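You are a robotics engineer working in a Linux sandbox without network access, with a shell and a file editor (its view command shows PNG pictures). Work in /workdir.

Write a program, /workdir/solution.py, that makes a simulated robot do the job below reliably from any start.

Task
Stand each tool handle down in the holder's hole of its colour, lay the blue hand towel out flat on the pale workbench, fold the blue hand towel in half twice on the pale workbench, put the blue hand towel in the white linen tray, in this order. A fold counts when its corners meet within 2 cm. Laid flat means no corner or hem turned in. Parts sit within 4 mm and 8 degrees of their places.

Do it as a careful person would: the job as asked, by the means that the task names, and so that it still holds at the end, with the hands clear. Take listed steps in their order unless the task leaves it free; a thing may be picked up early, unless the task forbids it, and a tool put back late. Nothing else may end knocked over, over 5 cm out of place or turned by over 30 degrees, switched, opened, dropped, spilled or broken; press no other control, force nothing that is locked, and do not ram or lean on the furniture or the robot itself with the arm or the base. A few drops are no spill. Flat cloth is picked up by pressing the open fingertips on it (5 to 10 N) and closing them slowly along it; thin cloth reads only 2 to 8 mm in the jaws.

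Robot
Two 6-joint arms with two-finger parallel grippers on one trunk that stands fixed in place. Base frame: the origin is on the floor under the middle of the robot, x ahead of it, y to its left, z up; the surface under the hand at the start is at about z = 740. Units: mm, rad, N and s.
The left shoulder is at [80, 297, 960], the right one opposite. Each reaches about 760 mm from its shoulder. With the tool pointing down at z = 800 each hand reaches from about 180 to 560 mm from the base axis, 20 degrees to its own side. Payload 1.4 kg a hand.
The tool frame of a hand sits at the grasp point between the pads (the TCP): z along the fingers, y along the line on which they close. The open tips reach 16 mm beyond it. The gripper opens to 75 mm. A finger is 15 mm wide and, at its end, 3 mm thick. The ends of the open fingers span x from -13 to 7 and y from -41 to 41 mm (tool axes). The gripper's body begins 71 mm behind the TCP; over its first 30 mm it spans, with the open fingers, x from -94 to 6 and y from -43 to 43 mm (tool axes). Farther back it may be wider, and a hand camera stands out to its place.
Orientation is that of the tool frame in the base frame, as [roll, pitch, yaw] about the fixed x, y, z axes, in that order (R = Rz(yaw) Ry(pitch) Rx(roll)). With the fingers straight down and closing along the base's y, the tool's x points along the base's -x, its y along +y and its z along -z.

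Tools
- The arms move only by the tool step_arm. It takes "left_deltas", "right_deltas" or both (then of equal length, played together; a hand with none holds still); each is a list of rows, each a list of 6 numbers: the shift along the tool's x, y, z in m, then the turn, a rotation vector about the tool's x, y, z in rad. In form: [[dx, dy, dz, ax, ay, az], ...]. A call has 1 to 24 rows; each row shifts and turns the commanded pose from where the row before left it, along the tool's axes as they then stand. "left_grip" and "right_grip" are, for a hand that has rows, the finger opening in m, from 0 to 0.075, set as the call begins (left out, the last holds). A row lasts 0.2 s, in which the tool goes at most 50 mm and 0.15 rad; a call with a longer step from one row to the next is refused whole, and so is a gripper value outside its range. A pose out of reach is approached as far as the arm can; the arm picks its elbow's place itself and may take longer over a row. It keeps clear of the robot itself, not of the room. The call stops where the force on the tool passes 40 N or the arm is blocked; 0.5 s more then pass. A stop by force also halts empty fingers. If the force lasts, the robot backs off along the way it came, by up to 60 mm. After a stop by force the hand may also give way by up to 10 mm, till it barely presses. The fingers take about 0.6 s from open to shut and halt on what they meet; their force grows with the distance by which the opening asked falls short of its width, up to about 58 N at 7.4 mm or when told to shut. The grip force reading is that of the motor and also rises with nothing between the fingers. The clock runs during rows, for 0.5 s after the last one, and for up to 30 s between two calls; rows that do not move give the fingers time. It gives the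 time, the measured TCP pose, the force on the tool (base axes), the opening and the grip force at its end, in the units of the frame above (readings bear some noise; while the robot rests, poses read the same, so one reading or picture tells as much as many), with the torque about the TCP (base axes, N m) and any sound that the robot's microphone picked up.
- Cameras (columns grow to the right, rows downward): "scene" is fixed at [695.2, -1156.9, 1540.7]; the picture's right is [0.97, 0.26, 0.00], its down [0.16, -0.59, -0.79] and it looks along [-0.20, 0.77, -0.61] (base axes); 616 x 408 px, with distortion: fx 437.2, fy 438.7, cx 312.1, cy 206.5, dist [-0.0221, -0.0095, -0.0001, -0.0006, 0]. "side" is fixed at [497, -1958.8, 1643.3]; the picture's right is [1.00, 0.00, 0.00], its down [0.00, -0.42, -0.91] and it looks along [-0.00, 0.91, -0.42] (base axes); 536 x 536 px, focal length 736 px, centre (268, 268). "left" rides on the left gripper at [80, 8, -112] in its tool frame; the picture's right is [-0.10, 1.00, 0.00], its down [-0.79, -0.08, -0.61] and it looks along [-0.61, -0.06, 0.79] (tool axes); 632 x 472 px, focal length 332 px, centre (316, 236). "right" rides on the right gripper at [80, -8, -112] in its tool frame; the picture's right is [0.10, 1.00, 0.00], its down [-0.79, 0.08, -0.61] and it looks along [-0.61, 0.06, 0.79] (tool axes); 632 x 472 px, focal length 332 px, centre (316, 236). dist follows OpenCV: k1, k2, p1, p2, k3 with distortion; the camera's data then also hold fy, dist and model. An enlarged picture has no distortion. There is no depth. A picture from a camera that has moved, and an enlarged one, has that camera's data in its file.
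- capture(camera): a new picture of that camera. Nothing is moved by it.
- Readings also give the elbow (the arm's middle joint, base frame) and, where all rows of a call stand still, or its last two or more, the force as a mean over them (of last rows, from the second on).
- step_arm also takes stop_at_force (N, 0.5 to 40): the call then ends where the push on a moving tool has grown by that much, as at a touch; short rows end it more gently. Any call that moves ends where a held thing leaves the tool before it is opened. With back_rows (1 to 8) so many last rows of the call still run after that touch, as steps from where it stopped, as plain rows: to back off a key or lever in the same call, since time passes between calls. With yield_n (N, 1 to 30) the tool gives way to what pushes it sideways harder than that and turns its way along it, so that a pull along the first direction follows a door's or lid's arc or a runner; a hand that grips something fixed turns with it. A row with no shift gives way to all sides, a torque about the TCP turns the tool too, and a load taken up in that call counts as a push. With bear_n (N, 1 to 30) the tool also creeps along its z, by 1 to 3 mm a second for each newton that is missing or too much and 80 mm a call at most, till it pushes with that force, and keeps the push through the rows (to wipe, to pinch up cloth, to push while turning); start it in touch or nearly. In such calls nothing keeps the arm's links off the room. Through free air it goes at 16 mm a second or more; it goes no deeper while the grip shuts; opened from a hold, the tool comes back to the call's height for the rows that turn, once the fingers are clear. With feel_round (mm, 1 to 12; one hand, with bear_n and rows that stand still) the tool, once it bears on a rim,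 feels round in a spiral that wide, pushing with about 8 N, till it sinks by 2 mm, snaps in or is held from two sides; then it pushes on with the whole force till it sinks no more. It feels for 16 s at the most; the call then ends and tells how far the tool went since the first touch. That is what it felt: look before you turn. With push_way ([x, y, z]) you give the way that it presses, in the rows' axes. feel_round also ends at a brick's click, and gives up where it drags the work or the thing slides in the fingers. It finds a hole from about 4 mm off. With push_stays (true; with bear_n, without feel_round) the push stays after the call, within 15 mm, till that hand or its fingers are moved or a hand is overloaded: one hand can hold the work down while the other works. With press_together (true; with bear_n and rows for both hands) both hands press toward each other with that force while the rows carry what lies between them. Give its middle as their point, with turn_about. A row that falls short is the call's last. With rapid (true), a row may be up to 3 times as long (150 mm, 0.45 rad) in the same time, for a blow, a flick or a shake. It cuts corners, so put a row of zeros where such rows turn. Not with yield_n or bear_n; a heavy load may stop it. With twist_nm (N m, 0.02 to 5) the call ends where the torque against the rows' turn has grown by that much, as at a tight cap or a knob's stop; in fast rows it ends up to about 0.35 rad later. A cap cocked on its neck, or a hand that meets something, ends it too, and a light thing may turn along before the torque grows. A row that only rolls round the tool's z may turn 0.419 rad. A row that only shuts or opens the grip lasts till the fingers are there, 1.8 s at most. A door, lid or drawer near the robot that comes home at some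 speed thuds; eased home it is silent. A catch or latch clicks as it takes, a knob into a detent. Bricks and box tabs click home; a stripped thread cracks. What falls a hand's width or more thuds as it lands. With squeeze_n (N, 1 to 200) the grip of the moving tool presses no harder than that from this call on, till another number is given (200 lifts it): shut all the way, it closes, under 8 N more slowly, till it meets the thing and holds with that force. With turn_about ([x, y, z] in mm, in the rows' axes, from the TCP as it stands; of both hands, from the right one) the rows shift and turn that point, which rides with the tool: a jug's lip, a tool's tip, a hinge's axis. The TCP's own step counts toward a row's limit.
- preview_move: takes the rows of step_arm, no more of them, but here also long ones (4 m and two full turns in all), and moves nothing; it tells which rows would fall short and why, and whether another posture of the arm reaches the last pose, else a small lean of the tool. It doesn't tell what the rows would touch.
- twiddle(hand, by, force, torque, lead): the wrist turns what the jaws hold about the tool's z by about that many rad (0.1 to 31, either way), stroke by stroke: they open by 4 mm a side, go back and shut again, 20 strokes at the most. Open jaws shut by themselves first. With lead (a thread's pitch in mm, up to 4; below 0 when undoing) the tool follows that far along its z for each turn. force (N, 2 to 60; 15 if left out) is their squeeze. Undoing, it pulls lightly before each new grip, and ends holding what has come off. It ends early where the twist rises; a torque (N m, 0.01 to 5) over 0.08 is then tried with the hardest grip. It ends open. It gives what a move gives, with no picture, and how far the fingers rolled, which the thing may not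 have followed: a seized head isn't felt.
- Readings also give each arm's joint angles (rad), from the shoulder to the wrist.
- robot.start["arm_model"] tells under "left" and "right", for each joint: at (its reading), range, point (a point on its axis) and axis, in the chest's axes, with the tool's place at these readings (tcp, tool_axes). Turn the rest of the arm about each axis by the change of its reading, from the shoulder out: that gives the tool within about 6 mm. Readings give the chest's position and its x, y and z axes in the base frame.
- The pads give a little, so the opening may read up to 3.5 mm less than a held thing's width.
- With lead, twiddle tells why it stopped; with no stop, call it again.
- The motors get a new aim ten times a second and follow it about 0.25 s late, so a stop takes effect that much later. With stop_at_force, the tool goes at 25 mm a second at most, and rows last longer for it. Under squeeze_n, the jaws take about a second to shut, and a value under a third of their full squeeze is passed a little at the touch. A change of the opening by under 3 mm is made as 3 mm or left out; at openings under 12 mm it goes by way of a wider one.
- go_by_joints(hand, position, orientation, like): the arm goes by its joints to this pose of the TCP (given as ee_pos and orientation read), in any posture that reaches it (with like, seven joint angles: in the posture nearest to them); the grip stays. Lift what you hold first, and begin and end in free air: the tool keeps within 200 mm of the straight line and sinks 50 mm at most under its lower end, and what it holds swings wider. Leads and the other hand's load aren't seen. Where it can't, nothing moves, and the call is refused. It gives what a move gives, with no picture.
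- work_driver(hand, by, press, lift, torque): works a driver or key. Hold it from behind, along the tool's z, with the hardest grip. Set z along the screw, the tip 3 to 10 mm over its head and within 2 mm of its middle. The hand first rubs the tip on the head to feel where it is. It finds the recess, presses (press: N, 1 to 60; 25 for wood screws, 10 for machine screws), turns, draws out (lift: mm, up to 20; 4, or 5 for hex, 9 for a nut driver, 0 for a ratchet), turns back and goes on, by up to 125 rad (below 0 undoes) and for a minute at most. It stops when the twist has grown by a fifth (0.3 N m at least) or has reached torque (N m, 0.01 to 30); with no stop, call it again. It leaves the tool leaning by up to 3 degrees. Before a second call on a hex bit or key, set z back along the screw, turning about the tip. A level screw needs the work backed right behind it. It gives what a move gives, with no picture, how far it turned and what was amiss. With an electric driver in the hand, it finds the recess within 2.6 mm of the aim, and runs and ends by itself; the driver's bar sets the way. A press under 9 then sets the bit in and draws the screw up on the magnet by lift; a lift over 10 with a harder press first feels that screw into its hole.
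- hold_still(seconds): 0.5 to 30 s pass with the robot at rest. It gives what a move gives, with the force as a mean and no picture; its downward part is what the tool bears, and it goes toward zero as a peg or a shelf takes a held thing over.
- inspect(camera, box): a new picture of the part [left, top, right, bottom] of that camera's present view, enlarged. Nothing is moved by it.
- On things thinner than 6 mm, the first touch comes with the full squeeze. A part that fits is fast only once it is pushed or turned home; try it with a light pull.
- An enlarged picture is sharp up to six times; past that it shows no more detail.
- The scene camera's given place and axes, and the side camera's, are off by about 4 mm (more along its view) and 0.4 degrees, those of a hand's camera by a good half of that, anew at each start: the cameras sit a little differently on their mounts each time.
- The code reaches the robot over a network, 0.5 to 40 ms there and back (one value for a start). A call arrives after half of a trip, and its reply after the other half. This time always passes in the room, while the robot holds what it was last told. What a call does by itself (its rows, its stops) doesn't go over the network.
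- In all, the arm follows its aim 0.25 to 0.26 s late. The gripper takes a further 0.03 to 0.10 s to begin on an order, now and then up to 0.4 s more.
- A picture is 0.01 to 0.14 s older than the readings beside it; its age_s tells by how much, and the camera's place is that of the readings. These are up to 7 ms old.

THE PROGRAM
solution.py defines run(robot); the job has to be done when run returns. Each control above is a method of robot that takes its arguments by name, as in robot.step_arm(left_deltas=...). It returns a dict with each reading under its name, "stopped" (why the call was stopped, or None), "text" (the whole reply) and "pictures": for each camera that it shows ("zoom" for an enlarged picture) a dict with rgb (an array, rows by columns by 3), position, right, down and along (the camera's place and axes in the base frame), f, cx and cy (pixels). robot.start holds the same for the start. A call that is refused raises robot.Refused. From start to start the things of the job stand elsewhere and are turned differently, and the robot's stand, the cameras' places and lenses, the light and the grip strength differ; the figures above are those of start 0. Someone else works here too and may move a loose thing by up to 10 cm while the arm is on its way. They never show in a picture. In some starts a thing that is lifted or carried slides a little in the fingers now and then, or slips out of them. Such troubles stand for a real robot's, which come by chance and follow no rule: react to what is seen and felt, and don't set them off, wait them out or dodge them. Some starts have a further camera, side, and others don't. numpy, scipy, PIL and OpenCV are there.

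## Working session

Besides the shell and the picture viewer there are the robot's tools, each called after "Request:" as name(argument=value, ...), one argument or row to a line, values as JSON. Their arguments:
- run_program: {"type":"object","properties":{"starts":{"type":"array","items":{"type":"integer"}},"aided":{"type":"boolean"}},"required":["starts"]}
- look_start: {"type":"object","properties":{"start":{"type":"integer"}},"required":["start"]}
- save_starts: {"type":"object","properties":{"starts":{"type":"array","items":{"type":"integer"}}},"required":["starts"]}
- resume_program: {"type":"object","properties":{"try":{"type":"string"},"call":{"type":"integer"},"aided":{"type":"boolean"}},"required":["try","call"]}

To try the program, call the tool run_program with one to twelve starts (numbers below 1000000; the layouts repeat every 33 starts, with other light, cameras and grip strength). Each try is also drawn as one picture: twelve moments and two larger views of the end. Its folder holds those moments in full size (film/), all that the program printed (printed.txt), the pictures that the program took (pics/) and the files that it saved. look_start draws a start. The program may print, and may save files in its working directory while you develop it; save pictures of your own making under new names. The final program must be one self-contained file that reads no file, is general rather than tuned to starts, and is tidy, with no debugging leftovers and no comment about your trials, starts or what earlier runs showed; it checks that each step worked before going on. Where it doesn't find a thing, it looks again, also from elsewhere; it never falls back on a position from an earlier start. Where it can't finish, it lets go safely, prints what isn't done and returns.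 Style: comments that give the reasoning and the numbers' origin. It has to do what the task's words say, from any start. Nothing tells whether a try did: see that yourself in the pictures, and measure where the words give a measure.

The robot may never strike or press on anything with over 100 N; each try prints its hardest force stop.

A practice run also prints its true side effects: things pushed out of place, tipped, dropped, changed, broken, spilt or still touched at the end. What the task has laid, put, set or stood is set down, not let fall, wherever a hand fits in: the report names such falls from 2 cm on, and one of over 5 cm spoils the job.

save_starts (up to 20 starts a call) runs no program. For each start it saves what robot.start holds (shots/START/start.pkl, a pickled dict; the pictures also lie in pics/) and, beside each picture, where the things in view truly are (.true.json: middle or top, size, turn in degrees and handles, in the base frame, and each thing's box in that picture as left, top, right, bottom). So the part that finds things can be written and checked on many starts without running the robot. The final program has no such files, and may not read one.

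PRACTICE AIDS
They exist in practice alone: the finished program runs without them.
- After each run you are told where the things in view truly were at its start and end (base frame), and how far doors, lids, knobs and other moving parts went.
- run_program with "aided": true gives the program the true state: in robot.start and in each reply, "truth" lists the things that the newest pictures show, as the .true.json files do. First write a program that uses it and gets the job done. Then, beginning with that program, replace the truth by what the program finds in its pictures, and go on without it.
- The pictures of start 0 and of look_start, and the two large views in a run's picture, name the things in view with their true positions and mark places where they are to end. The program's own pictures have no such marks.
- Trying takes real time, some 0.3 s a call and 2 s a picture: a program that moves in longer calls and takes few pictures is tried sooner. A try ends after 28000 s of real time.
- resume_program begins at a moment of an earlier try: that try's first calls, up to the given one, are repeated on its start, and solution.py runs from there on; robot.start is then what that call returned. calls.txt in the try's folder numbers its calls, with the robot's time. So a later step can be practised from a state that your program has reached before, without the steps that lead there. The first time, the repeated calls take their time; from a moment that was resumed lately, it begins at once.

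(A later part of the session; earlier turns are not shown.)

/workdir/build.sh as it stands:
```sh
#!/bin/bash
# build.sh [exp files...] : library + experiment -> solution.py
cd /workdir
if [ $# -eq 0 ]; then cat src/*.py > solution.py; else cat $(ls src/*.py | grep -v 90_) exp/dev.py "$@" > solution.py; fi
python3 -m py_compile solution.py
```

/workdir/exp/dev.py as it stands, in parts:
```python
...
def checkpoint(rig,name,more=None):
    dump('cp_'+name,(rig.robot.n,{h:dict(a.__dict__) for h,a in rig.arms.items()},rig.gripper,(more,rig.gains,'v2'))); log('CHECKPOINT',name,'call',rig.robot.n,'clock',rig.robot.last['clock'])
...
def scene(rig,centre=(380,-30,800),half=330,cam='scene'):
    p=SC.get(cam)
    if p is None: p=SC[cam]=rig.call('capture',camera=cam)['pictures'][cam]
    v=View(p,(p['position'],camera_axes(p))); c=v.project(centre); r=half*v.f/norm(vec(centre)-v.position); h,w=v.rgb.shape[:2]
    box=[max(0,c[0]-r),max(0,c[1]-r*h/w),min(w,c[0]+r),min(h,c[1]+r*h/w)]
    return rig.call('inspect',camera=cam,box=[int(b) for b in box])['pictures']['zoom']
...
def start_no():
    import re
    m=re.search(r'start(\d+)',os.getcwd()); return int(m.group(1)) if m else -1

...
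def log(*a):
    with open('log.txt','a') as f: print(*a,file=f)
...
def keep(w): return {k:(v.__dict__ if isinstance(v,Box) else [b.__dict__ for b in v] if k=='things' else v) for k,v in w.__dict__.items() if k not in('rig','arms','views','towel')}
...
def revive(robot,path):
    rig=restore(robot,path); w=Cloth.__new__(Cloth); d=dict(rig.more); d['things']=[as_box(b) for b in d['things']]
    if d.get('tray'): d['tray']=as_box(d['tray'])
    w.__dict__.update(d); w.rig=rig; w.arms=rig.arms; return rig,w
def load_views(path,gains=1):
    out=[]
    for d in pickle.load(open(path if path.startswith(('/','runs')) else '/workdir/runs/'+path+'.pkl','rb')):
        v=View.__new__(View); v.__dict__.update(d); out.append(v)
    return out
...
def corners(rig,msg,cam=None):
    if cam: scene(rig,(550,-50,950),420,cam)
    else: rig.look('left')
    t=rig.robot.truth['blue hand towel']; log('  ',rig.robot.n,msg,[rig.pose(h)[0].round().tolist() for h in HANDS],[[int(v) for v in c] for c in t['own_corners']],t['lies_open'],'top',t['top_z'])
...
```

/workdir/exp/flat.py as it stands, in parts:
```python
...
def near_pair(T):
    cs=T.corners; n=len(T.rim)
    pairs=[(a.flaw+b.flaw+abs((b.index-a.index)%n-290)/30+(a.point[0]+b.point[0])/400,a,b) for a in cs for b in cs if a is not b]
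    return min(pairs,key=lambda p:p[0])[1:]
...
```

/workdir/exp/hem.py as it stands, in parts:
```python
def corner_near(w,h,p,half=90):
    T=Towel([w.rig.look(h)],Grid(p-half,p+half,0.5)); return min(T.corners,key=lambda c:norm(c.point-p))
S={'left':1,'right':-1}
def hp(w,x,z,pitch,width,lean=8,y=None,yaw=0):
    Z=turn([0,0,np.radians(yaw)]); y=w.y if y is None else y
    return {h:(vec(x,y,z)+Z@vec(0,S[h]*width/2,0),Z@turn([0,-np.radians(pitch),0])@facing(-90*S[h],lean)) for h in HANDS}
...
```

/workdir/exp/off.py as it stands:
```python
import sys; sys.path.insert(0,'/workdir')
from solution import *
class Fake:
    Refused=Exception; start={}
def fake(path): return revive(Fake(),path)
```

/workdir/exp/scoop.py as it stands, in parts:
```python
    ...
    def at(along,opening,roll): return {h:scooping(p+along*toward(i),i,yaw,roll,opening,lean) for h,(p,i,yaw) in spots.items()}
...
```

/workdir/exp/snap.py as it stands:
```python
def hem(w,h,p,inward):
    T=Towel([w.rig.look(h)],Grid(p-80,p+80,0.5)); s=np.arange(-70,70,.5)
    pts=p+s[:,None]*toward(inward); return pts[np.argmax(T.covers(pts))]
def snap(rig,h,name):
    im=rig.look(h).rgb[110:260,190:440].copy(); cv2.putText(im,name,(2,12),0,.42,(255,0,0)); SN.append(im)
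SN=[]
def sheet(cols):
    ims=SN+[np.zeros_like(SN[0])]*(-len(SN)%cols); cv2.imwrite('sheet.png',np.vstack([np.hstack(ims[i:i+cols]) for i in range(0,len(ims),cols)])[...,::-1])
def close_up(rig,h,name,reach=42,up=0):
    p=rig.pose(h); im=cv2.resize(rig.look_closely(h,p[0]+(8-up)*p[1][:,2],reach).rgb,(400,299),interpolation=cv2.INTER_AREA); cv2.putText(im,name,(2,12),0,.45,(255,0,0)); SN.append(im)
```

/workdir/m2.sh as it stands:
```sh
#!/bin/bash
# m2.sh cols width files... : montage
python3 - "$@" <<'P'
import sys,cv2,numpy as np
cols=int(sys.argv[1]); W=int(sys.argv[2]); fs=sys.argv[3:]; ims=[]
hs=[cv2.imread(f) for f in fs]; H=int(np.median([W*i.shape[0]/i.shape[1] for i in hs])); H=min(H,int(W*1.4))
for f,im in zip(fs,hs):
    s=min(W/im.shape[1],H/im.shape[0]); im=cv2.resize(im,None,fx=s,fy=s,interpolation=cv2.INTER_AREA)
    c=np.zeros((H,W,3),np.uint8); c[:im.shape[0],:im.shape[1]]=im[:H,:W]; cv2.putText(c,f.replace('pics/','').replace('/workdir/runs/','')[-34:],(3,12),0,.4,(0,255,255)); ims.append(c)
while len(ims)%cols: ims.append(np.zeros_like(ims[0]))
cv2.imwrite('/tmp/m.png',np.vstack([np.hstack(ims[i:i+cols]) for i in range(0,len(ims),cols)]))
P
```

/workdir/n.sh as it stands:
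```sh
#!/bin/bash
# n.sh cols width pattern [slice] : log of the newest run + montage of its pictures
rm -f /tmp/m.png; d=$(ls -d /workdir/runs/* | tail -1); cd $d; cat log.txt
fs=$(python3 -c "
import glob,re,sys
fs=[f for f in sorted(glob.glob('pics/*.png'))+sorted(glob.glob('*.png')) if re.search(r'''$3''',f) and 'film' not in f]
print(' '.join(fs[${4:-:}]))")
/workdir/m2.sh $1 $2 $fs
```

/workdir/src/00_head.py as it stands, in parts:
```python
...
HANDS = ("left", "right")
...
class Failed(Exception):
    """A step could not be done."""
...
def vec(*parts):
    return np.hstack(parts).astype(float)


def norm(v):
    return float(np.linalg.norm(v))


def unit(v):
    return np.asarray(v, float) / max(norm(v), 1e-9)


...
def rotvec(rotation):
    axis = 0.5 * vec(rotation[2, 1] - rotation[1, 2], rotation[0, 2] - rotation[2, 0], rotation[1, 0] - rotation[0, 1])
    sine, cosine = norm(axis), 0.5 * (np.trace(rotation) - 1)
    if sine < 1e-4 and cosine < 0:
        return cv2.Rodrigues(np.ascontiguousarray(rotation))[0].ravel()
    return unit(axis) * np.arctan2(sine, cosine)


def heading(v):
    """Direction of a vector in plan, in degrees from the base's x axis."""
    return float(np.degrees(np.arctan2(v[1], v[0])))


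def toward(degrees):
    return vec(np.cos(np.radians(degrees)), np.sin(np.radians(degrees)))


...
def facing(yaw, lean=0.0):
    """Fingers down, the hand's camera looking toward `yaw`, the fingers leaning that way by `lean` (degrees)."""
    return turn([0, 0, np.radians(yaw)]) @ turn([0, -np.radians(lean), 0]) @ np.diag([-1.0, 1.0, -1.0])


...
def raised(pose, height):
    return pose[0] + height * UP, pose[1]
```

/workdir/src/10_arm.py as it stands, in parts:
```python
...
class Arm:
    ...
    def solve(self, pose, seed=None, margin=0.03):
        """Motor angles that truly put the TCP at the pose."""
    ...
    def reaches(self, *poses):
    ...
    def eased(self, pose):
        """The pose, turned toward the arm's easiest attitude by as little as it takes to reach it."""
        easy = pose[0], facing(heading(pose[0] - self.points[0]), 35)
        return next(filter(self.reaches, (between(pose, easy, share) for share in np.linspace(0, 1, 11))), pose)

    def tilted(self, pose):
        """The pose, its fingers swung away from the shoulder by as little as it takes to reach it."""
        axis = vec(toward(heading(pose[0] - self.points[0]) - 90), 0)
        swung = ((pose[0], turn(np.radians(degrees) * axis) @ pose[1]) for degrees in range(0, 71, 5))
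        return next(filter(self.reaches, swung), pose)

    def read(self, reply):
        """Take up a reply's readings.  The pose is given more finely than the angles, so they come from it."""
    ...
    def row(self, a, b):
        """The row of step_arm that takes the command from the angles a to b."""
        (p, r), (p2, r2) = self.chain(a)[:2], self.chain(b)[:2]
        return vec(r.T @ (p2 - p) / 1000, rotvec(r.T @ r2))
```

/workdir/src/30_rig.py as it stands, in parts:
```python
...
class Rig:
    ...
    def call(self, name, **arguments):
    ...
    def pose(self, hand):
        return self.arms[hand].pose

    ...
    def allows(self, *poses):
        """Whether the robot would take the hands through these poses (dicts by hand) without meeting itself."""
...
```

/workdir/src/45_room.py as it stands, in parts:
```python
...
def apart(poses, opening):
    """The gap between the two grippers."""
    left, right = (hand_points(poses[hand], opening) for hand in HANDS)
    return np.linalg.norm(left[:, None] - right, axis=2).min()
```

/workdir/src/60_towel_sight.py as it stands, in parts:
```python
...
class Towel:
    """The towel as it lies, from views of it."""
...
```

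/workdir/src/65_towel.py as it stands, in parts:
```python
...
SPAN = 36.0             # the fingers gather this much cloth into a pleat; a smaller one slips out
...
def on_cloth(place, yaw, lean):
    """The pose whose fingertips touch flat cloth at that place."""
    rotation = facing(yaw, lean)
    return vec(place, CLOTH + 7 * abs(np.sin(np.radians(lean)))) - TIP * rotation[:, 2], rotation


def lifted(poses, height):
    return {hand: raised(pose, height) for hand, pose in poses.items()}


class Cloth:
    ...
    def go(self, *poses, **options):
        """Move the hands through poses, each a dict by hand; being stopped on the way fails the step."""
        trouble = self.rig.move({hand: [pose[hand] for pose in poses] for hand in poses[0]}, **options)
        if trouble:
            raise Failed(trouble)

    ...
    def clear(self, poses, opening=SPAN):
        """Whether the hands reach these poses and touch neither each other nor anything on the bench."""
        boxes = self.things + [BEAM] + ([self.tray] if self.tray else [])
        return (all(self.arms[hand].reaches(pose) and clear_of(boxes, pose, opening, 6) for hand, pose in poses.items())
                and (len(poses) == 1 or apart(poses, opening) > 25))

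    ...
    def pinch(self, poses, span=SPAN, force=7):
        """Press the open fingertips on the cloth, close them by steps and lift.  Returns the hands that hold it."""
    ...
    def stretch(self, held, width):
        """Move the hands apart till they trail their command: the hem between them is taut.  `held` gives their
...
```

```bash
cd /workdir; ./n.sh 4 400 'zoom' 1:
```

```text
hang 285.8 [[405.0, 67.0, 794.0], [409.0, -221.0, 820.0], [412.0, -199.0, 1234.0], [408.0, 64.0, 1227.0]]
trail 289.8 [[447.0, 79.0, 755.0], [476.0, -213.0, 756.0], [629.0, -196.0, 1033.0], [617.0, 70.0, 1028.0]]
trail2 298.3 [[447.0, 79.0, 755.0], [476.0, -213.0, 756.0], [630.0, -196.0, 1034.0], [618.0, 70.0, 1028.0]]
again 303.8 [[524.0, 62.0, 782.0], [534.0, -226.0, 814.0], [535.0, -195.0, 1228.0], [521.0, 70.0, 1214.0]]
```

View /tmp/m.png

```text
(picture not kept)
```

```bash
cd /workdir; cat >> exp/hem.py <<'P'
def across(w,h,c,depth=30,inset=17):
    along=c.ahead if h=='left' else c.behind; i=heading(along)+90*S[h]; p=c.point+inset*along+depth*toward(i)
    for dyaw in (0,8,-8,16,-16,24,-24):
        for lean in (8,18,0,-10,28):
            P={h:on_cloth(p,heading(along)+dyaw,lean)}
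            if w.clear(P) and w.clear(lifted(P,50)): log('  grip',h,p,round(heading(along)),dyaw,lean); return P[h]
def first_grip(w,T):
    a,b=near_pair(T); poses={}
    cs={h:(c,heading(c.inward)+45*S[h]) for h,c in zip(HANDS,(a,b))}
    w.go({h:w.arms[h].eased((vec(c.point+35*toward(yaw),860),facing(yaw,-15))) for h,(c,yaw) in cs.items()},grips=dict.fromkeys(HANDS,75))
    for h,(c,yaw) in cs.items(): poses[h]=across(w,h,corner_near(w,h,c.point,110))
    log('allows',w.rig.allows(lifted(poses,50),poses))
    held=w.pinch(poses); log('   held',held,[w.arms[h].opening for h in HANDS]); assert len(held)==2
P
cat > exp/t37.py <<'P'
def main(robot):
    n=start_no(); rig,w=revive(robot,f'057_start{n}/cp_p0'); T=Towel(load_views(f'057_start{n}/views_0'))
    first_grip(w,T); [close_up(rig,h,h) for h in HANDS]; sheet(2)
    width=235; at=lambda x,z,p:hp(w,x,z,p,width)
    w.go(at(300,900,5),at(340,1020,35),at(420,1150,65),at(480,1235,85),speed=150)
    width=w.stretch(lambda k:hp(w,480,1235,85,k),width)-2; log('width',width); w.width=width
    rig.call('hold_still',seconds=2); corners(rig,'hang','scene'); scene(rig,(510,w.y,850),180); 
    try: scene(rig,(510,w.y,1000),330,'side')
    except Failed: pass
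    checkpoint(rig,'hang',keep(w))
P
./build.sh exp/scoop.py exp/snap.py exp/flat.py exp/hem.py exp/t37.py
```

```text
(no output)
```

Request:
resume_program(
  try="057_start199",
  call=33,
  aided=true,
)

```text
start 199: the program ran to its end; ended at 52 s after 5 calls; force stops 0; side effects: none; picture: runs/062_start199/film.png
truly, at the start (base frame, mm): clay tool holder middle [512.0, 290.0, 771.0], turned -90.0 degrees; red round brush middle [252.0, 295.0, 767.0], turned 135.0 degrees; blue flat brush middle [297.0, 296.0, 767.0], turned 135.0 degrees; green loop tool middle [342.0, 293.0, 767.0], turned 134.0 degrees; yellow ball tool middle [387.0, 295.0, 767.0], turned 139.0 degrees; black paddle tool middle [432.0, 294.0, 767.0], turned 137.0 degrees; blue hand towel middle [371.0, -108.0, 757.0], its own corners [[438.0, -85.0, 741.0], [466.0, -171.0, 789.0], [339.0, -223.0, 741.0], [176.0, -31.0, 734.0]], 35% lying open; pale workbench top [532.0, -100.0, 740.0], turned -90.0 degrees; kit tray top [396.0, -505.0, 744.0], turned -87.0 degrees; tool rest middle [342.0, 324.0, 757.0], turned -90.0 degrees; tool board middle [387.0, 290.0, 744.0], turned -90.0 degrees
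truly, at the end (base frame, mm): clay tool holder middle [512.0, 290.0, 771.0], turned -90.0 degrees; red round brush middle [252.0, 295.0, 767.0], turned 135.0 degrees; blue flat brush middle [297.0, 296.0, 767.0], turned 135.0 degrees; green loop tool middle [342.0, 293.0, 767.0], turned 134.0 degrees; yellow ball tool middle [387.0, 295.0, 767.0], turned 139.0 degrees; black paddle tool middle [432.0, 294.0, 767.0], turned 137.0 degrees; blue hand towel middle [371.0, -108.0, 757.0], its own corners [[438.0, -85.0, 741.0], [466.0, -171.0, 789.0], [339.0, -223.0, 741.0], [176.0, -31.0, 734.0]], 35% lying open; pale workbench top [532.0, -100.0, 740.0], turned -90.0 degrees; kit tray top [396.0, -505.0, 744.0], turned -87.0 degrees; white linen tray middle [396.0, -505.0, 755.0], turned -87.0 degrees; tool board middle [387.0, 290.0, 744.0], turned -90.0 degrees; tool rest middle [342.0, 324.0, 757.0], turned -90.0 degrees
EXC Failed('stopped in row 1 (left hand): the arm was blocked (arm near the other arm); the commanded pose is now the measured one') [('main', 1597), ('first_grip', 1594), ('pinch', 1237), ('go', 1209)]
```

```bash
cd /workdir; ./n.sh 3 500 'zoom|sheet' 2:
```

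```text
  grip left [207.8 -37.8] -72 0 -10
  grip right [ 329.5 -198.7] 157 -8 -10
allows False
   ! 38 ['left hand out of reach, approached as far as the arm can: row 1 (row 1: the arm would meet the other arm; short by 2.0 mm and 0.052 rad)', 'right hand out of reach, approached as far as the arm can: row 1 (row 1: the arm would meet the other arm; short by 3.0 mm and 0.052 rad)', 'stops so far: 1', 'stopped in row 1 (left hand): the arm was blocked (arm near the other arm); the commanded pose is now the measured one']
numpy/_core/fromnumeric.py:3860: RuntimeWarning: Mean of empty slice.
  return _methods._mean(a, axis=axis, dtype=dtype,
numpy/_core/_methods.py:144: RuntimeWarning: invalid value encountered in scalar divide
  ret = ret.dtype.type(ret / rcount)
Traceback (most recent call last):
  File "<stdin>", line 3, in <module>
ValueError: cannot convert float NaN to integer
```

View /tmp/m.png

```text
The path /tmp/m.png does not exist. Please provide a valid path.
```

```bash
cd /workdir; cat >> exp/hem.py <<'P'
def grip_options(w,h,p,yaw,flips=(0,)):
    out=[]
    for flip,dyaw,lean in itertools.product(flips,(0,8,-8,16,-16,24,-24,32,-32),(0,8,16,24,32,-10,-20)):
        P={h:on_cloth(p,yaw+dyaw+flip,lean)}
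        if w.clear(P) and w.clear(lifted(P,50)): out.append((abs(dyaw)/10+(abs(lean-8)/14)**2+flip/90,P[h],(flip,dyaw,lean)))
    return out
def grip_pair(w,spots,flips=(0,)):
    L,R=(grip_options(w,h,*spots[h],flips) for h in HANDS); n=0
    for a,b in sorted(itertools.product(L,R),key=lambda ab:ab[0][0]+ab[1][0]):
        P={'left':a[1],'right':b[1]}
        if apart(P,SPAN)>25+3*n:
            n+=1
            if w.rig.allows(lifted(P,50),P): log('  grips',a[2],b[2],n,apart(P,SPAN)); return P
    raise Failed('no grips')
def first_grip(w,T,depth=30,inset=17):
    a,b=near_pair(T); spots={}
    cs={h:(c,heading(c.inward)+45*S[h]) for h,c in zip(HANDS,(a,b))}
    w.go({h:w.arms[h].eased((vec(c.point+35*toward(yaw),860),facing(yaw,-15))) for h,(c,yaw) in cs.items()},grips=dict.fromkeys(HANDS,75))
    for h,(c,yaw) in cs.items():
        c=corner_near(w,h,c.point,110); along=c.ahead if h=='left' else c.behind
        spots[h]=c.point+inset*along+depth*toward(heading(along)+90*S[h]),heading(along)
    log(spots); poses=grip_pair(w,spots)
    w.go({h:raised(on_cloth(spots[h][0]+30*toward(spots[h][1]+180),spots[h][1]-0*30,20),110) if 0 else raised(poses[h],110) for h in HANDS})
    held=w.pinch(poses); log('   held',held,[w.arms[h].opening for h in HANDS]); assert len(held)==2
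P
./build.sh exp/scoop.py exp/snap.py exp/flat.py exp/hem.py exp/t37.py
```

```text
(no output)
```

Request:
resume_program(
  try="057_start199",
  call=33,
  aided=true,
)

```text
start 199: the program ran to its end; ended at 54 s after 21 calls; force stops 0; side effects: none; picture: runs/063_start199/film.png
truly, at the start (base frame, mm): clay tool holder middle [512.0, 290.0, 771.0], turned -90.0 degrees; red round brush middle [252.0, 295.0, 767.0], turned 135.0 degrees; blue flat brush middle [297.0, 296.0, 767.0], turned 135.0 degrees; green loop tool middle [342.0, 293.0, 767.0], turned 134.0 degrees; yellow ball tool middle [387.0, 295.0, 767.0], turned 139.0 degrees; black paddle tool middle [432.0, 294.0, 767.0], turned 137.0 degrees; blue hand towel middle [371.0, -108.0, 757.0], its own corners [[438.0, -85.0, 741.0], [466.0, -171.0, 789.0], [339.0, -223.0, 741.0], [176.0, -31.0, 734.0]], 35% lying open; pale workbench top [532.0, -100.0, 740.0], turned -90.0 degrees; kit tray top [396.0, -505.0, 744.0], turned -87.0 degrees; tool rest middle [342.0, 324.0, 757.0], turned -90.0 degrees; tool board middle [387.0, 290.0, 744.0], turned -90.0 degrees
truly, at the end (base frame, mm): clay tool holder middle [512.0, 290.0, 771.0], turned -90.0 degrees; red round brush middle [252.0, 295.0, 767.0], turned 135.0 degrees; blue flat brush middle [297.0, 296.0, 767.0], turned 135.0 degrees; green loop tool middle [342.0, 293.0, 767.0], turned 134.0 degrees; yellow ball tool middle [387.0, 295.0, 767.0], turned 139.0 degrees; black paddle tool middle [432.0, 294.0, 767.0], turned 137.0 degrees; blue hand towel middle [371.0, -108.0, 757.0], its own corners [[438.0, -85.0, 741.0], [466.0, -171.0, 789.0], [339.0, -223.0, 741.0], [176.0, -31.0, 734.0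]], 35% lying open; pale workbench top [532.0, -100.0, 740.0], turned -90.0 degrees; kit tray top [396.0, -505.0, 744.0], turned -87.0 degrees; white linen tray middle [396.0, -505.0, 755.0], turned -87.0 degrees; tool board middle [387.0, 290.0, 744.0], turned -90.0 degrees; tool rest middle [342.0, 324.0, 757.0], turned -90.0 degrees
EXC Failed('no grips') [('main', 1621), ('first_grip', 1616), ('grip_pair', 1608)]
```

```bash
cd /workdir; ./n.sh 3 500 'zoom|sheet' 2:
```

```text
{'left': (array([208. , -36.7]), -72.41767969460456), 'right': (array([ 332.2, -197.7]), 156.88718876492564)}
numpy/_core/fromnumeric.py:3860: RuntimeWarning: Mean of empty slice.
  return _methods._mean(a, axis=axis, dtype=dtype,
numpy/_core/_methods.py:144: RuntimeWarning: invalid value encountered in scalar divide
  ret = ret.dtype.type(ret / rcount)
Traceback (most recent call last):
  File "<stdin>", line 3, in <module>
ValueError: cannot convert float NaN to integer
```

View /tmp/m.png

```text
The path /tmp/m.png does not exist. Please provide a valid path.
```

```bash
cd /workdir; cat > exp/t38.py <<'P'
def why(rig,*poses):
    rows={}
    for h in poses[0]:
        a=rig.arms[h]; qs=[a.command]
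        try:
            for p in poses: qs.append(a.solve(p[h],qs[-1]))
        except OutOfReach: return 'no ik'
        rows[h+'_deltas']=[a.row(x,y).tolist() for x,y in itertools.pairwise(qs)]
    t=rig.call('preview_move',**rows)['text']
    import re
    return ';'.join(re.findall(r'(left|right|row \d: [^;)]*; short by [\d.]+)',t)) if 'fall short' in t else 'ok'
def main(robot):
    n=start_no(); rig,w=revive(robot,f'057_start{n}/cp_p0')
    w.go({'left':(vec(300,150,900),facing(-45,10)),'right':(vec(350,-350,900),facing(45,10))},grips=dict.fromkeys(HANDS,36))
    L,R=vec(208,-36.7),vec(332.2,-197.7)
    for yaw in (-56,-72,-88,-104):
        log('L',yaw,[(l,w.clear({'left':on_cloth(L,yaw,l)}),why(rig,{'left':raised(on_cloth(L,yaw,l),50)},{'left':on_cloth(L,yaw,l)})) for l in (-10,8,24)])
    for yaw in (149,133,117,-23):
        log('R',yaw,[(l,w.clear({'right':on_cloth(R,yaw,l)}),why(rig,{'right':raised(on_cloth(R,yaw,l),50)},{'right':on_cloth(R,yaw,l)})) for l in (-10,8,24)])
    for yl,ll,yr,lr in ((-88,8,133,8),(-88,24,133,8),(-88,24,133,24),(-88,16,117,16),(-88,16,-23,-20)):
        P={'left':on_cloth(L,yl,ll),'right':on_cloth(R,yr,lr)}; log(yl,ll,yr,lr,round(apart(P,36)),why(rig,lifted(P,50),P))
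P
./build.sh exp/scoop.py exp/snap.py exp/flat.py exp/hem.py exp/t38.py
```

```text
(no output)
```

Request:
resume_program(
  try="057_start199",
  call=33,
  aided=true,
)

```text
start 199: the program ran to its end; ended at 51 s after 26 calls; force stops 0; side effects: none; picture: runs/064_start199/film.png
truly, at the start (base frame, mm): clay tool holder middle [512.0, 290.0, 771.0], turned -90.0 degrees; red round brush middle [252.0, 295.0, 767.0], turned 135.0 degrees; blue flat brush middle [297.0, 296.0, 767.0], turned 135.0 degrees; green loop tool middle [342.0, 293.0, 767.0], turned 134.0 degrees; yellow ball tool middle [387.0, 295.0, 767.0], turned 139.0 degrees; black paddle tool middle [432.0, 294.0, 767.0], turned 137.0 degrees; blue hand towel middle [371.0, -108.0, 757.0], its own corners [[438.0, -85.0, 741.0], [466.0, -171.0, 789.0], [339.0, -223.0, 741.0], [176.0, -31.0, 734.0]], 35% lying open; pale workbench top [532.0, -100.0, 740.0], turned -90.0 degrees; kit tray top [396.0, -505.0, 744.0], turned -87.0 degrees; tool rest middle [342.0, 324.0, 757.0], turned -90.0 degrees; tool board middle [387.0, 290.0, 744.0], turned -90.0 degrees
truly, at the end (base frame, mm): clay tool holder middle [512.0, 290.0, 771.0], turned -90.0 degrees; red round brush middle [252.0, 295.0, 767.0], turned 135.0 degrees; blue flat brush middle [297.0, 296.0, 767.0], turned 135.0 degrees; green loop tool middle [342.0, 293.0, 767.0], turned 134.0 degrees; yellow ball tool middle [387.0, 295.0, 767.0], turned 139.0 degrees; black paddle tool middle [432.0, 294.0, 767.0], turned 137.0 degrees; blue hand towel middle [371.0, -108.0, 757.0], its own corners [[438.0, -85.0, 741.0], [466.0, -171.0, 789.0], [339.0, -223.0, 741.0], [176.0, -31.0, 734.0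]], 35% lying open; pale workbench top [532.0, -100.0, 740.0], turned -90.0 degrees; kit tray top [396.0, -505.0, 744.0], turned -87.0 degrees; white linen tray middle [396.0, -505.0, 755.0], turned -87.0 degrees; tool board middle [387.0, 290.0, 744.0], turned -90.0 degrees; tool rest middle [342.0, 324.0, 757.0], turned -90.0 degrees; teal t-shirt middle [734.0, -516.0, 770.0], its own corners (two of the hem, then the upper outer ends) [[813.0, -508.0, 741.0], [732.0, -476.0, 747.0], [717.0, -430.0, 741.0], [815.0, -584.0, 741.0]], the middle of its top edge [640.0, -528.0, 742.0], 17% lying open
```

```bash
cd /workdir; cat $(ls -d runs/* | tail -1)/log.txt
```

```text
L -56 [(-10, False, 'ok'), (8, False, "left;row 2: the arm would meet the robot's body; short by 10.0"), (24, False, "left;row 1: the arm would meet the robot's body; short by 14.0")]
L -72 [(-10, True, 'ok'), (8, False, 'ok'), (24, False, "left;row 1: the arm would meet the robot's body; short by 10.0")]
L -88 [(-10, True, 'ok'), (8, True, 'ok'), (24, True, 'ok')]
L -104 [(-10, False, "left;row 1: the arm would meet the robot's body; short by 24.0"), (8, False, "left;row 1: the arm would meet the robot's body; short by 5.0"), (24, False, "left;row 2: the arm would meet the robot's body; short by 34.0")]
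R 149 [(-10, True, 'ok'), (8, False, 'no ik'), (24, False, 'no ik')]
R 133 [(-10, True, 'ok'), (8, True, 'ok'), (24, False, 'no ik')]
R 117 [(-10, True, 'ok'), (8, True, 'ok'), (24, True, 'ok')]
R -23 [(-10, True, 'ok'), (8, True, 'ok'), (24, True, 'ok')]
-88 8 133 8 26 ok
-88 24 133 8 48 left;row 2: the arm would meet the robot's body; short by 20.0
-88 24 133 24 68 no ik
-88 16 117 16 44 ok
-88 16 -23 -20 78 ok
```

```bash
cd /workdir; cat >> exp/hem.py <<'P'
def roomy(w,poses,gap=320,z=900):
    l,r=(poses[h][0] for h in HANDS); d=unit(vec((l-r)[:2],0))*max(0,gap-norm((l-r)[:2]))/2; out={}
    for h in HANDS:
        p=poses[h][0]+S[h]*d; p[0]=max(p[0],280); p[2]=max(p[2],z); out[h]=w.arms[h].tilted((p,poses[h][1]))
    return out
def grip_pair(w,spots,flips=(0,)):
    L,R=(grip_options(w,h,*spots[h],flips) for h in HANDS); n=0; bad=set()
    for a,b in sorted(itertools.product(L,R),key=lambda ab:ab[0][0]+ab[1][0]):
        P={'left':a[1],'right':b[1]}
        if apart(P,SPAN)>25+n:
            n+=1
            if w.rig.allows(roomy(w,P),lifted(P,50),P): log('  grips',a[2],b[2],n,apart(P,SPAN)); return P
            log('  no',a[2],b[2],w.rig.robot.last.get('text','')[:0])
    raise Failed('no grips')
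def first_grip(w,T,depth=30,inset=17):
    a,b=near_pair(T); spots={}
    cs={h:(c,heading(c.inward)+45*S[h]) for h,c in zip(HANDS,(a,b))}
    w.go({h:w.arms[h].eased((vec(c.point+35*toward(yaw),860),facing(yaw,-15))) for h,(c,yaw) in cs.items()},grips=dict.fromkeys(HANDS,75))
    for h,(c,yaw) in cs.items():
        c=corner_near(w,h,c.point,110); along=c.ahead if h=='left' else c.behind
        spots[h]=c.point+inset*along+depth*toward(heading(along)+90*S[h]),heading(along)
    log(spots); w.go(roomy(w,{h:w.rig.pose(h) for h in HANDS})); poses=grip_pair(w,spots)
    w.go(roomy(w,poses))
    held=w.pinch(poses); log('   held',held,[w.arms[h].opening for h in HANDS]); assert len(held)==2
P
./build.sh exp/scoop.py exp/snap.py exp/flat.py exp/hem.py exp/t37.py
```

```text
(no output)
```

Request:
resume_program(
  try="057_start199",
  call=33,
  aided=true,
)

```text
start 199: the program ran to its end; ended at 55 s after 10 calls; force stops 0; side effects: none; picture: runs/065_start199/film.png
truly, at the start (base frame, mm): clay tool holder middle [512.0, 290.0, 771.0], turned -90.0 degrees; red round brush middle [252.0, 295.0, 767.0], turned 135.0 degrees; blue flat brush middle [297.0, 296.0, 767.0], turned 135.0 degrees; green loop tool middle [342.0, 293.0, 767.0], turned 134.0 degrees; yellow ball tool middle [387.0, 295.0, 767.0], turned 139.0 degrees; black paddle tool middle [432.0, 294.0, 767.0], turned 137.0 degrees; blue hand towel middle [371.0, -108.0, 757.0], its own corners [[438.0, -85.0, 741.0], [466.0, -171.0, 789.0], [339.0, -223.0, 741.0], [176.0, -31.0, 734.0]], 35% lying open; pale workbench top [532.0, -100.0, 740.0], turned -90.0 degrees; kit tray top [396.0, -505.0, 744.0], turned -87.0 degrees; tool rest middle [342.0, 324.0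, 757.0], turned -90.0 degrees; tool board middle [387.0, 290.0, 744.0], turned -90.0 degrees
truly, at the end (base frame, mm): clay tool holder middle [512.0, 290.0, 771.0], turned -90.0 degrees; red round brush middle [252.0, 295.0, 767.0], turned 135.0 degrees; blue flat brush middle [297.0, 296.0, 767.0], turned 135.0 degrees; green loop tool middle [342.0, 293.0, 767.0], turned 134.0 degrees; yellow ball tool middle [387.0, 295.0, 767.0], turned 139.0 degrees; black paddle tool middle [432.0, 294.0, 767.0], turned 137.0 degrees; blue hand towel middle [371.0, -108.0, 757.0], its own corners [[438.0, -85.0, 741.0], [466.0, -171.0, 789.0], [339.0, -223.0, 741.0], [176.0, -31.0, 734.0]], 35% lying open; pale workbench top [532.0, -100.0, 740.0], turned -90.0 degrees; kit tray top [396.0, -505.0, 744.0], turned -87.0 degrees; white linen tray middle [396.0, -505.0, 755.0], turned -87.0 degrees; tool board middle [387.0, 290.0, 744.0], turned -90.0 degrees; tool rest middle [342.0, 324.0, 757.0], turned -90.0 degrees
EXC Failed('no grips') [('main', 1645), ('first_grip', 1640), ('grip_pair', 1632)]
```

```bash
cd /workdir; ./n.sh 3 500 'zoom|sheet' 2: 2>&1 | grep -v nix
```

```text
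{'left': (array([207.9, -37. ]), -73.13018809570922), 'right': (array([ 328.9, -199.3]), 156.89696276921455)}
  no (0, -8, 8) (0, -24, 16) 
  no (0, -8, 16) (0, -24, 8) 
  no (0, -8, 16) (0, -24, 0) 
  no (0, -8, 16) (0, -24, 16) 
  no (0, -16, 16) (0, -16, 0) 
  no (0, -8, 8) (0, -32, 16) 
  no (0, -8, 16) (0, -32, 8) 
  no (0, -16, 8) (0, -24, 16) 
  no (0, -16, 16) (0, -24, 8) 
  no (0, -8, 16) (0, -32, 16) 
  no (0, -16, 16) (0, -24, 16) 
  no (0, -16, 8) (0, -32, 16) 
  no (0, -8, 8) (0, -32, 24) 
  no (0, -16, 24) (0, -24, 8) 
  no (0, -16, 16) (0, -32, 16) 
  no (0, -8, 16) (0, -32, 24) 
  no (0, -16, 24) (0, -24, 16) 
  no (0, -16, 8) (0, -32, 24) 
  no (0, -16, 24) (0, -32, 8) 
  no (0, -24, 24) (0, -24, 8) 
  no (0, -16, 16) (0, -32, 24) 
  no (0, -24, 24) (0, -24, 16) 
  no (0, -16, 24) (0, -32, 16) 
  no (0, -24, 24) (0, -32, 8) 
  no (0, -16, 32) (0, -24, 8) 
  no (0, -24, 24) (0, -32, 16) 
  no (0, -16, 32) (0, -24, 16) 
  no (0, -16, 24) (0, -32, 24) 
  no (0, -16, 32) (0, -32, 8) 
  no (0, -24, 32) (0, -24, 8) 
  no (0, -16, 32) (0, -32, 16) 
  no (0, -24, 32) (0, -24, 16) 
  no (0, -24, 24) (0, -32, 24) 
  no (0, -24, 32) (0, -32, 8) 
  no (0, -24, 32) (0, -32, 16) 
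  no (0, -16, 32) (0, -32, 24) 
  no (0, -24, 32) (0, -32, 24) 
  return _methods._mean(a, axis=axis, dtype=dtype,
  ret = ret.dtype.type(ret / rcount)
Traceback (most recent call last):
  File "<stdin>", line 3, in <module>
ValueError: cannot convert float NaN to integer
```

```bash
cd /workdir; sed -i 's/out\[h\]=w.arms\[h\].tilted((p,poses\[h\]\[1\]))/out[h]=w.arms[h].eased((p,poses[h][1]))/' exp/hem.py; ./build.sh exp/scoop.py exp/snap.py exp/flat.py exp/hem.py exp/t37.py; cat > /tmp/r.py <<'P'
exec(open('/workdir/exp/off.py').read())
rig,w=fake('057_start199/cp_p0')
P={'left':on_cloth(vec(208,-37),-89,16),'right':on_cloth(vec(329,-199),133,8)}
R=roomy(w,P)
for h in HANDS: print(h,R[h][0],w.arms[h].reaches(R[h]),w.arms[h].reaches(R[h],raised(P[h],50),P[h]), np.degrees(norm(rotvec(R[h][1].T@P[h][1]))), w.arms[h].limits.T, w.arms[h].solve(P[h],vec(0.4, 0.4, 1.6, 1.0, 1.57, 0.2)))
P
python3 /tmp/r.py
```

```text
left [280.   12.6 900. ] True True 0.0 [[-2.6 -1.5  0.  -1.5  0.  -2.1]
 [ 3.   2.1  3.1  1.5  3.1  2.1]] [ 1.1  0.6  2.   0.3  1.4 -0.4]
right [ 363.5 -245.9  900. ] True True 12.462443939905002 [[-2.6 -1.5  0.  -1.5  0.  -2.1]
 [ 3.   2.1  3.1  1.5  3.1  2.1]] [ 0.4  0.4  2.3  0.4  1.4 -1.9]
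```

Request:
resume_program(
  try="057_start199",
  call=33,
  aided=true,
)

```text
start 199: the program ran to its end; ended at 56 s after 44 calls; force stops 0; side effects: none; picture: runs/066_start199/film.png
truly, at the start (base frame, mm): clay tool holder middle [512.0, 290.0, 771.0], turned -90.0 degrees; red round brush middle [252.0, 295.0, 767.0], turned 135.0 degrees; blue flat brush middle [297.0, 296.0, 767.0], turned 135.0 degrees; green loop tool middle [342.0, 293.0, 767.0], turned 134.0 degrees; yellow ball tool middle [387.0, 295.0, 767.0], turned 139.0 degrees; black paddle tool middle [432.0, 294.0, 767.0], turned 137.0 degrees; blue hand towel middle [371.0, -108.0, 757.0], its own corners [[438.0, -85.0, 741.0], [466.0, -171.0, 789.0], [339.0, -223.0, 741.0], [176.0, -31.0, 734.0]], 35% lying open; pale workbench top [532.0, -100.0, 740.0], turned -90.0 degrees; kit tray top [396.0, -505.0, 744.0], turned -87.0 degrees; tool rest middle [342.0, 324.0, 757.0], turned -90.0 degrees; tool board middle [387.0, 290.0, 744.0], turned -90.0 degrees
truly, at the end (base frame, mm): clay tool holder middle [512.0, 290.0, 771.0], turned -90.0 degrees; red round brush middle [252.0, 295.0, 767.0], turned 135.0 degrees; blue flat brush middle [297.0, 296.0, 767.0], turned 135.0 degrees; green loop tool middle [342.0, 293.0, 767.0], turned 134.0 degrees; yellow ball tool middle [387.0, 295.0, 767.0], turned 139.0 degrees; black paddle tool middle [432.0, 294.0, 767.0], turned 137.0 degrees; blue hand towel middle [371.0, -108.0, 757.0], its own corners [[438.0, -85.0, 741.0], [466.0, -171.0, 789.0], [339.0, -223.0, 741.0], [176.0, -31.0, 734.0]], 35% lying open; pale workbench top [532.0, -100.0, 740.0], turned -90.0 degrees; kit tray top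 [396.0, -505.0, 744.0], turned -87.0 degrees; white linen tray middle [396.0, -505.0, 755.0], turned -87.0 degrees; tool board middle [387.0, 290.0, 744.0], turned -90.0 degrees; tool rest middle [342.0, 324.0, 757.0], turned -90.0 degrees
EXC Failed('no grips') [('main', 1645), ('first_grip', 1640), ('grip_pair', 1632)]
```

```bash
cd /workdir; ./n.sh 3 500 'zoom|sheet' 2: 2>&1 | grep -v nix | tail -20
```

```text
  no (0, -24, 24) (0, -24, 16) 
  no (0, -16, 24) (0, -32, 16) 
  no (0, -16, 32) (0, -24, 8) 
  no (0, -24, 16) (0, -32, 24) 
  no (0, -24, 24) (0, -32, 16) 
  no (0, -16, 32) (0, -24, 16) 
  no (0, -16, 24) (0, -32, 24) 
  no (0, -16, 32) (0, -32, 8) 
  no (0, -24, 32) (0, -24, 8) 
  no (0, -16, 32) (0, -32, 16) 
  no (0, -24, 32) (0, -24, 16) 
  no (0, -24, 24) (0, -32, 24) 
  no (0, -24, 32) (0, -32, 16) 
  no (0, -16, 32) (0, -32, 24) 
  no (0, -24, 32) (0, -32, 24) 
  return _methods._mean(a, axis=axis, dtype=dtype,
  ret = ret.dtype.type(ret / rcount)
Traceback (most recent call last):
  File "<stdin>", line 3, in <module>
ValueError: cannot convert float NaN to integer
```

```bash
cd /workdir; sed -n 1,11p exp/t38.py >> exp/hem.py; python3 - <<'P'
s=open('/workdir/exp/hem.py').read()
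s=s.replace("log('  no',a[2],b[2],w.rig.robot.last.get('text','')[:0])","log('  no',a[2],b[2],why(w.rig,roomy(w,P),lifted(P,50),P))\n            if n>14: break")
open('/workdir/exp/hem.py','w').write(s)
P
./build.sh exp/scoop.py exp/snap.py exp/flat.py exp/hem.py exp/t37.py
```

```text
(no output)
```

Request:
resume_program(
  try="057_start199",
  call=33,
  aided=true,
)

```text
start 199: the program ran to its end; ended at 55 s after 34 calls; force stops 0; side effects: none; picture: runs/067_start199/film.png
truly, at the start (base frame, mm): clay tool holder middle [512.0, 290.0, 771.0], turned -90.0 degrees; red round brush middle [252.0, 295.0, 767.0], turned 135.0 degrees; blue flat brush middle [297.0, 296.0, 767.0], turned 135.0 degrees; green loop tool middle [342.0, 293.0, 767.0], turned 134.0 degrees; yellow ball tool middle [387.0, 295.0, 767.0], turned 139.0 degrees; black paddle tool middle [432.0, 294.0, 767.0], turned 137.0 degrees; blue hand towel middle [371.0, -108.0, 757.0], its own corners [[438.0, -85.0, 741.0], [466.0, -171.0, 789.0], [339.0, -223.0, 741.0], [176.0, -31.0, 734.0]], 35% lying open; pale workbench top [532.0, -100.0, 740.0], turned -90.0 degrees; kit tray top [396.0, -505.0, 744.0], turned -87.0 degrees; tool rest middle [342.0, 324.0, 757.0], turned -90.0 degrees; tool board middle [387.0, 290.0, 744.0], turned -90.0 degrees
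truly, at the end (base frame, mm): clay tool holder middle [512.0, 290.0, 771.0], turned -90.0 degrees; red round brush middle [252.0, 295.0, 767.0], turned 135.0 degrees; blue flat brush middle [297.0, 296.0, 767.0], turned 135.0 degrees; green loop tool middle [342.0, 293.0, 767.0], turned 134.0 degrees; yellow ball tool middle [387.0, 295.0, 767.0], turned 139.0 degrees; black paddle tool middle [432.0, 294.0, 767.0], turned 137.0 degrees; blue hand towel middle [371.0, -108.0, 757.0], its own corners [[438.0, -85.0, 741.0], [466.0, -171.0, 789.0], [339.0, -223.0, 741.0], [176.0, -31.0, 734.0]], 35% lying open; pale workbench top [532.0, -100.0, 740.0], turned -90.0 degrees; kit tray top [396.0, -505.0, 744.0], turned -87.0 degrees; white linen tray middle [396.0, -505.0, 755.0], turned -87.0 degrees; tool board middle [387.0, 290.0, 744.0], turned -90.0 degrees; tool rest middle [342.0, 324.0, 757.0], turned -90.0 degrees
EXC Failed('no grips') [('main', 1657), ('first_grip', 1641), ('grip_pair', 1633)]
```

```bash
cd /workdir; cat $(ls -d runs/* | tail -1)/log.txt
```

```text
{'left': (array([207.9, -37.2]), -72.72243117945837), 'right': (array([ 329.7, -198.9]), 156.90491376882756)}
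  no (0, -8, 8) (0, -24, 16) left;row 2: the arm would meet the robot's body; short by 19.0
  no (0, -8, 16) (0, -24, 8) left;row 2: the arm would meet the robot's body; short by 20.0
  no (0, -8, 16) (0, -24, 0) left;row 2: the arm would meet the robot's body; short by 20.0
  no (0, -8, 16) (0, -24, 16) left;row 2: the arm would meet the robot's body; short by 20.0
  no (0, -16, 16) (0, -16, 0) left;row 2: the arm would meet the robot's body; short by 19.0
  no (0, -8, 8) (0, -32, 16) left;row 2: the arm would meet the robot's body; short by 19.0
  no (0, -8, 16) (0, -32, 8) left;row 2: the arm would meet the robot's body; short by 20.0
  no (0, -16, 8) (0, -24, 16) left;row 2: the arm would meet the robot's body; short by 18.0
  no (0, -16, 16) (0, -24, 8) left;row 2: the arm would meet the robot's body; short by 19.0
  no (0, -8, 16) (0, -32, 16) left;row 2: the arm would meet the robot's body; short by 20.0
  no (0, -16, 16) (0, -24, 16) left;row 2: the arm would meet the robot's body; short by 19.0
  no (0, -24, 16) (0, -24, 8) left;row 2: the arm would meet the robot's body; short by 17.0
  no (0, -16, 8) (0, -32, 16) left;row 2: the arm would meet the robot's body; short by 18.0
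  no (0, -8, 8) (0, -32, 24) left;row 2: the arm would meet the robot's body; short by 19.0
  no (0, -16, 24) (0, -24, 8) left;row 2: the arm would meet the robot's body; short by 23.0
```

```bash
cd /workdir; sed -i 's/w.go(roomy(w,{h:w.rig.pose(h) for h in HANDS})); poses/w.go(roomy(w,{h:w.rig.pose(h) for h in HANDS}),grips=dict.fromkeys(HANDS,SPAN)); poses/' exp/hem.py
./build.sh exp/scoop.py exp/snap.py exp/flat.py exp/hem.py exp/t37.py
```

```text
(no output)
```

Request:
resume_program(
  try="057_start199",
  call=33,
  aided=true,
)

```text
start 199: the program ran to its end; ended at 59 s after 18 calls; force stops 0; side effects: none; picture: runs/068_start199/film.png
truly, at the start (base frame, mm): clay tool holder middle [512.0, 290.0, 771.0], turned -90.0 degrees; red round brush middle [252.0, 295.0, 767.0], turned 135.0 degrees; blue flat brush middle [297.0, 296.0, 767.0], turned 135.0 degrees; green loop tool middle [342.0, 293.0, 767.0], turned 134.0 degrees; yellow ball tool middle [387.0, 295.0, 767.0], turned 139.0 degrees; black paddle tool middle [432.0, 294.0, 767.0], turned 137.0 degrees; blue hand towel middle [371.0, -108.0, 757.0], its own corners [[438.0, -85.0, 741.0], [466.0, -171.0, 789.0], [339.0, -223.0, 741.0], [176.0, -31.0, 734.0]], 35% lying open; pale workbench top [532.0, -100.0, 740.0], turned -90.0 degrees; kit tray top [396.0, -505.0, 744.0], turned -87.0 degrees; tool rest middle [342.0, 324.0, 757.0], turned -90.0 degrees; tool board middle [387.0, 290.0, 744.0], turned -90.0 degrees
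truly, at the end (base frame, mm): clay tool holder middle [512.0, 290.0, 771.0], turned -90.0 degrees; red round brush middle [252.0, 295.0, 767.0], turned 135.0 degrees; blue flat brush middle [297.0, 296.0, 767.0], turned 135.0 degrees; green loop tool middle [342.0, 293.0, 767.0], turned 134.0 degrees; yellow ball tool middle [387.0, 295.0, 767.0], turned 139.0 degrees; black paddle tool middle [432.0, 294.0, 767.0], turned 137.0 degrees; blue hand towel middle [371.0, -109.0, 757.0], its own corners [[438.0, -85.0, 741.0], [466.0, -171.0, 789.0], [339.0, -223.0, 741.0], [176.0, -31.0, 734.0]], 35% lying open; pale workbench top [532.0, -100.0, 740.0], turned -90.0 degrees; kit tray top [396.0, -505.0, 744.0], turned -87.0 degrees; white linen tray middle [396.0, -505.0, 755.0], turned -87.0 degrees; tool board middle [387.0, 290.0, 744.0], turned -90.0 degrees; tool rest middle [342.0, 324.0, 757.0], turned -90.0 degrees
EXC Failed('out of reach') [('main', 1657), ('first_grip', 1643), ('pinch', 1238), ('go', 1209)]
```

```bash
cd /workdir; ./n.sh 3 500 'zoom|sheet' 2: 2>&1 | grep -v nix | tail -20
```

```text
{'left': (array([208.2, -36.6]), -72.53549158921743), 'right': (array([ 329.8, -198.9]), 156.66203537533167)}
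  no (0, -8, 8) (0, -24, 8) left;row 3: the arm would meet the robot's body; short by 6.0
  no (0, -8, 8) (0, -24, 16) left;row 3: the arm would meet the robot's body; short by 7.0
  no (0, -8, 16) (0, -24, 8) left;row 3: the arm would meet the robot's body; short by 42.0
  no (0, -8, 16) (0, -24, 0) left;row 3: the arm would meet the robot's body; short by 42.0
  no (0, -8, 16) (0, -24, 16) left;row 3: the arm would meet the robot's body; short by 42.0
  grips (0, -16, 16) (0, -16, 0) 6 31.452755426978833
   ! 51 ["left hand out of reach, approached as far as the arm can: row 1 (row 1: the arm would meet the robot's body; short by 9.0 mm and 0.0 rad)"]
  return _methods._mean(a, axis=axis, dtype=dtype,
  ret = ret.dtype.type(ret / rcount)
Traceback (most recent call last):
  File "<stdin>", line 3, in <module>
ValueError: cannot convert float NaN to integer
```

Request:
resume_program(
  try="057_start198",
  call=33,
  aided=true,
)

```text
start 198: the program ran to its end; ended at 83 s after 29 calls; force stops 0; side effects: kit towel is still touched; picture: runs/069_start198/film.png
truly, at the start (base frame, mm): clay tool holder middle [562.0, 240.0, 771.0], turned -90.0 degrees; red round brush middle [302.0, 245.0, 767.0], turned 135.0 degrees; blue flat brush middle [347.0, 246.0, 767.0], turned 135.0 degrees; green loop tool middle [392.0, 243.0, 767.0], turned 134.0 degrees; yellow ball tool middle [437.0, 245.0, 767.0], turned 139.0 degrees; black paddle tool middle [482.0, 244.0, 767.0], turned 137.0 degrees; blue hand towel middle [421.0, -159.0, 757.0], its own corners [[488.0, -135.0, 741.0], [516.0, -221.0, 789.0], [389.0, -273.0, 741.0], [226.0, -81.0, 734.0]], 35% lying open; pale workbench top [582.0, -150.0, 740.0], turned -90.0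 degrees; kit tray top [469.0, -439.0, 744.0], turned -109.0 degrees; tool rest middle [392.0, 274.0, 757.0], turned -90.0 degrees; tool board middle [437.0, 240.0, 744.0], turned -90.0 degrees
truly, at the end (base frame, mm): clay tool holder middle [562.0, 240.0, 771.0], turned -90.0 degrees; red round brush middle [302.0, 245.0, 767.0], turned 135.0 degrees; blue flat brush middle [347.0, 246.0, 767.0], turned 135.0 degrees; green loop tool middle [392.0, 243.0, 767.0], turned 134.0 degrees; yellow ball tool middle [437.0, 245.0, 767.0], turned 139.0 degrees; black paddle tool middle [482.0, 244.0, 767.0], turned 137.0 degrees; blue hand towel middle [522.0, -80.0, 1051.0], its own corners [[499.0, 42.0, 816.0], [538.0, -219.0, 829.0], [505.0, -221.0, 1218.0], [519.0, 76.0, 1216.0]], 8% lying open; pale workbench top [582.0, -150.0, 740.0], turned -90.0 degrees; kit tray top [469.0, -439.0, 744.0], turned -109.0 degrees
```

```bash
cd /workdir; ./n.sh 3 500 'zoom|sheet' 2: 2>&1 | grep -v nix | tail -20
```

```text
{'left': (array([243.4, -95. ]), -75.50969137654678), 'right': (array([ 364.9, -257.8]), 155.7157179655922)}
  grips (0, 0, 16) (0, -32, 8) 1 37.17396794621561
   held ['left', 'right'] [2.6, 1.9]
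width 251.8362692730077
   59 hang [[478.0, 57.0, 1233.0], [479.0, -197.0, 1235.0]] [[499, 42, 816], [537, -219, 829], [505, -221, 1218], [519, 76, 1216]] 0.08 top 1241.0
CHECKPOINT hang call 62 clock 82.9
```

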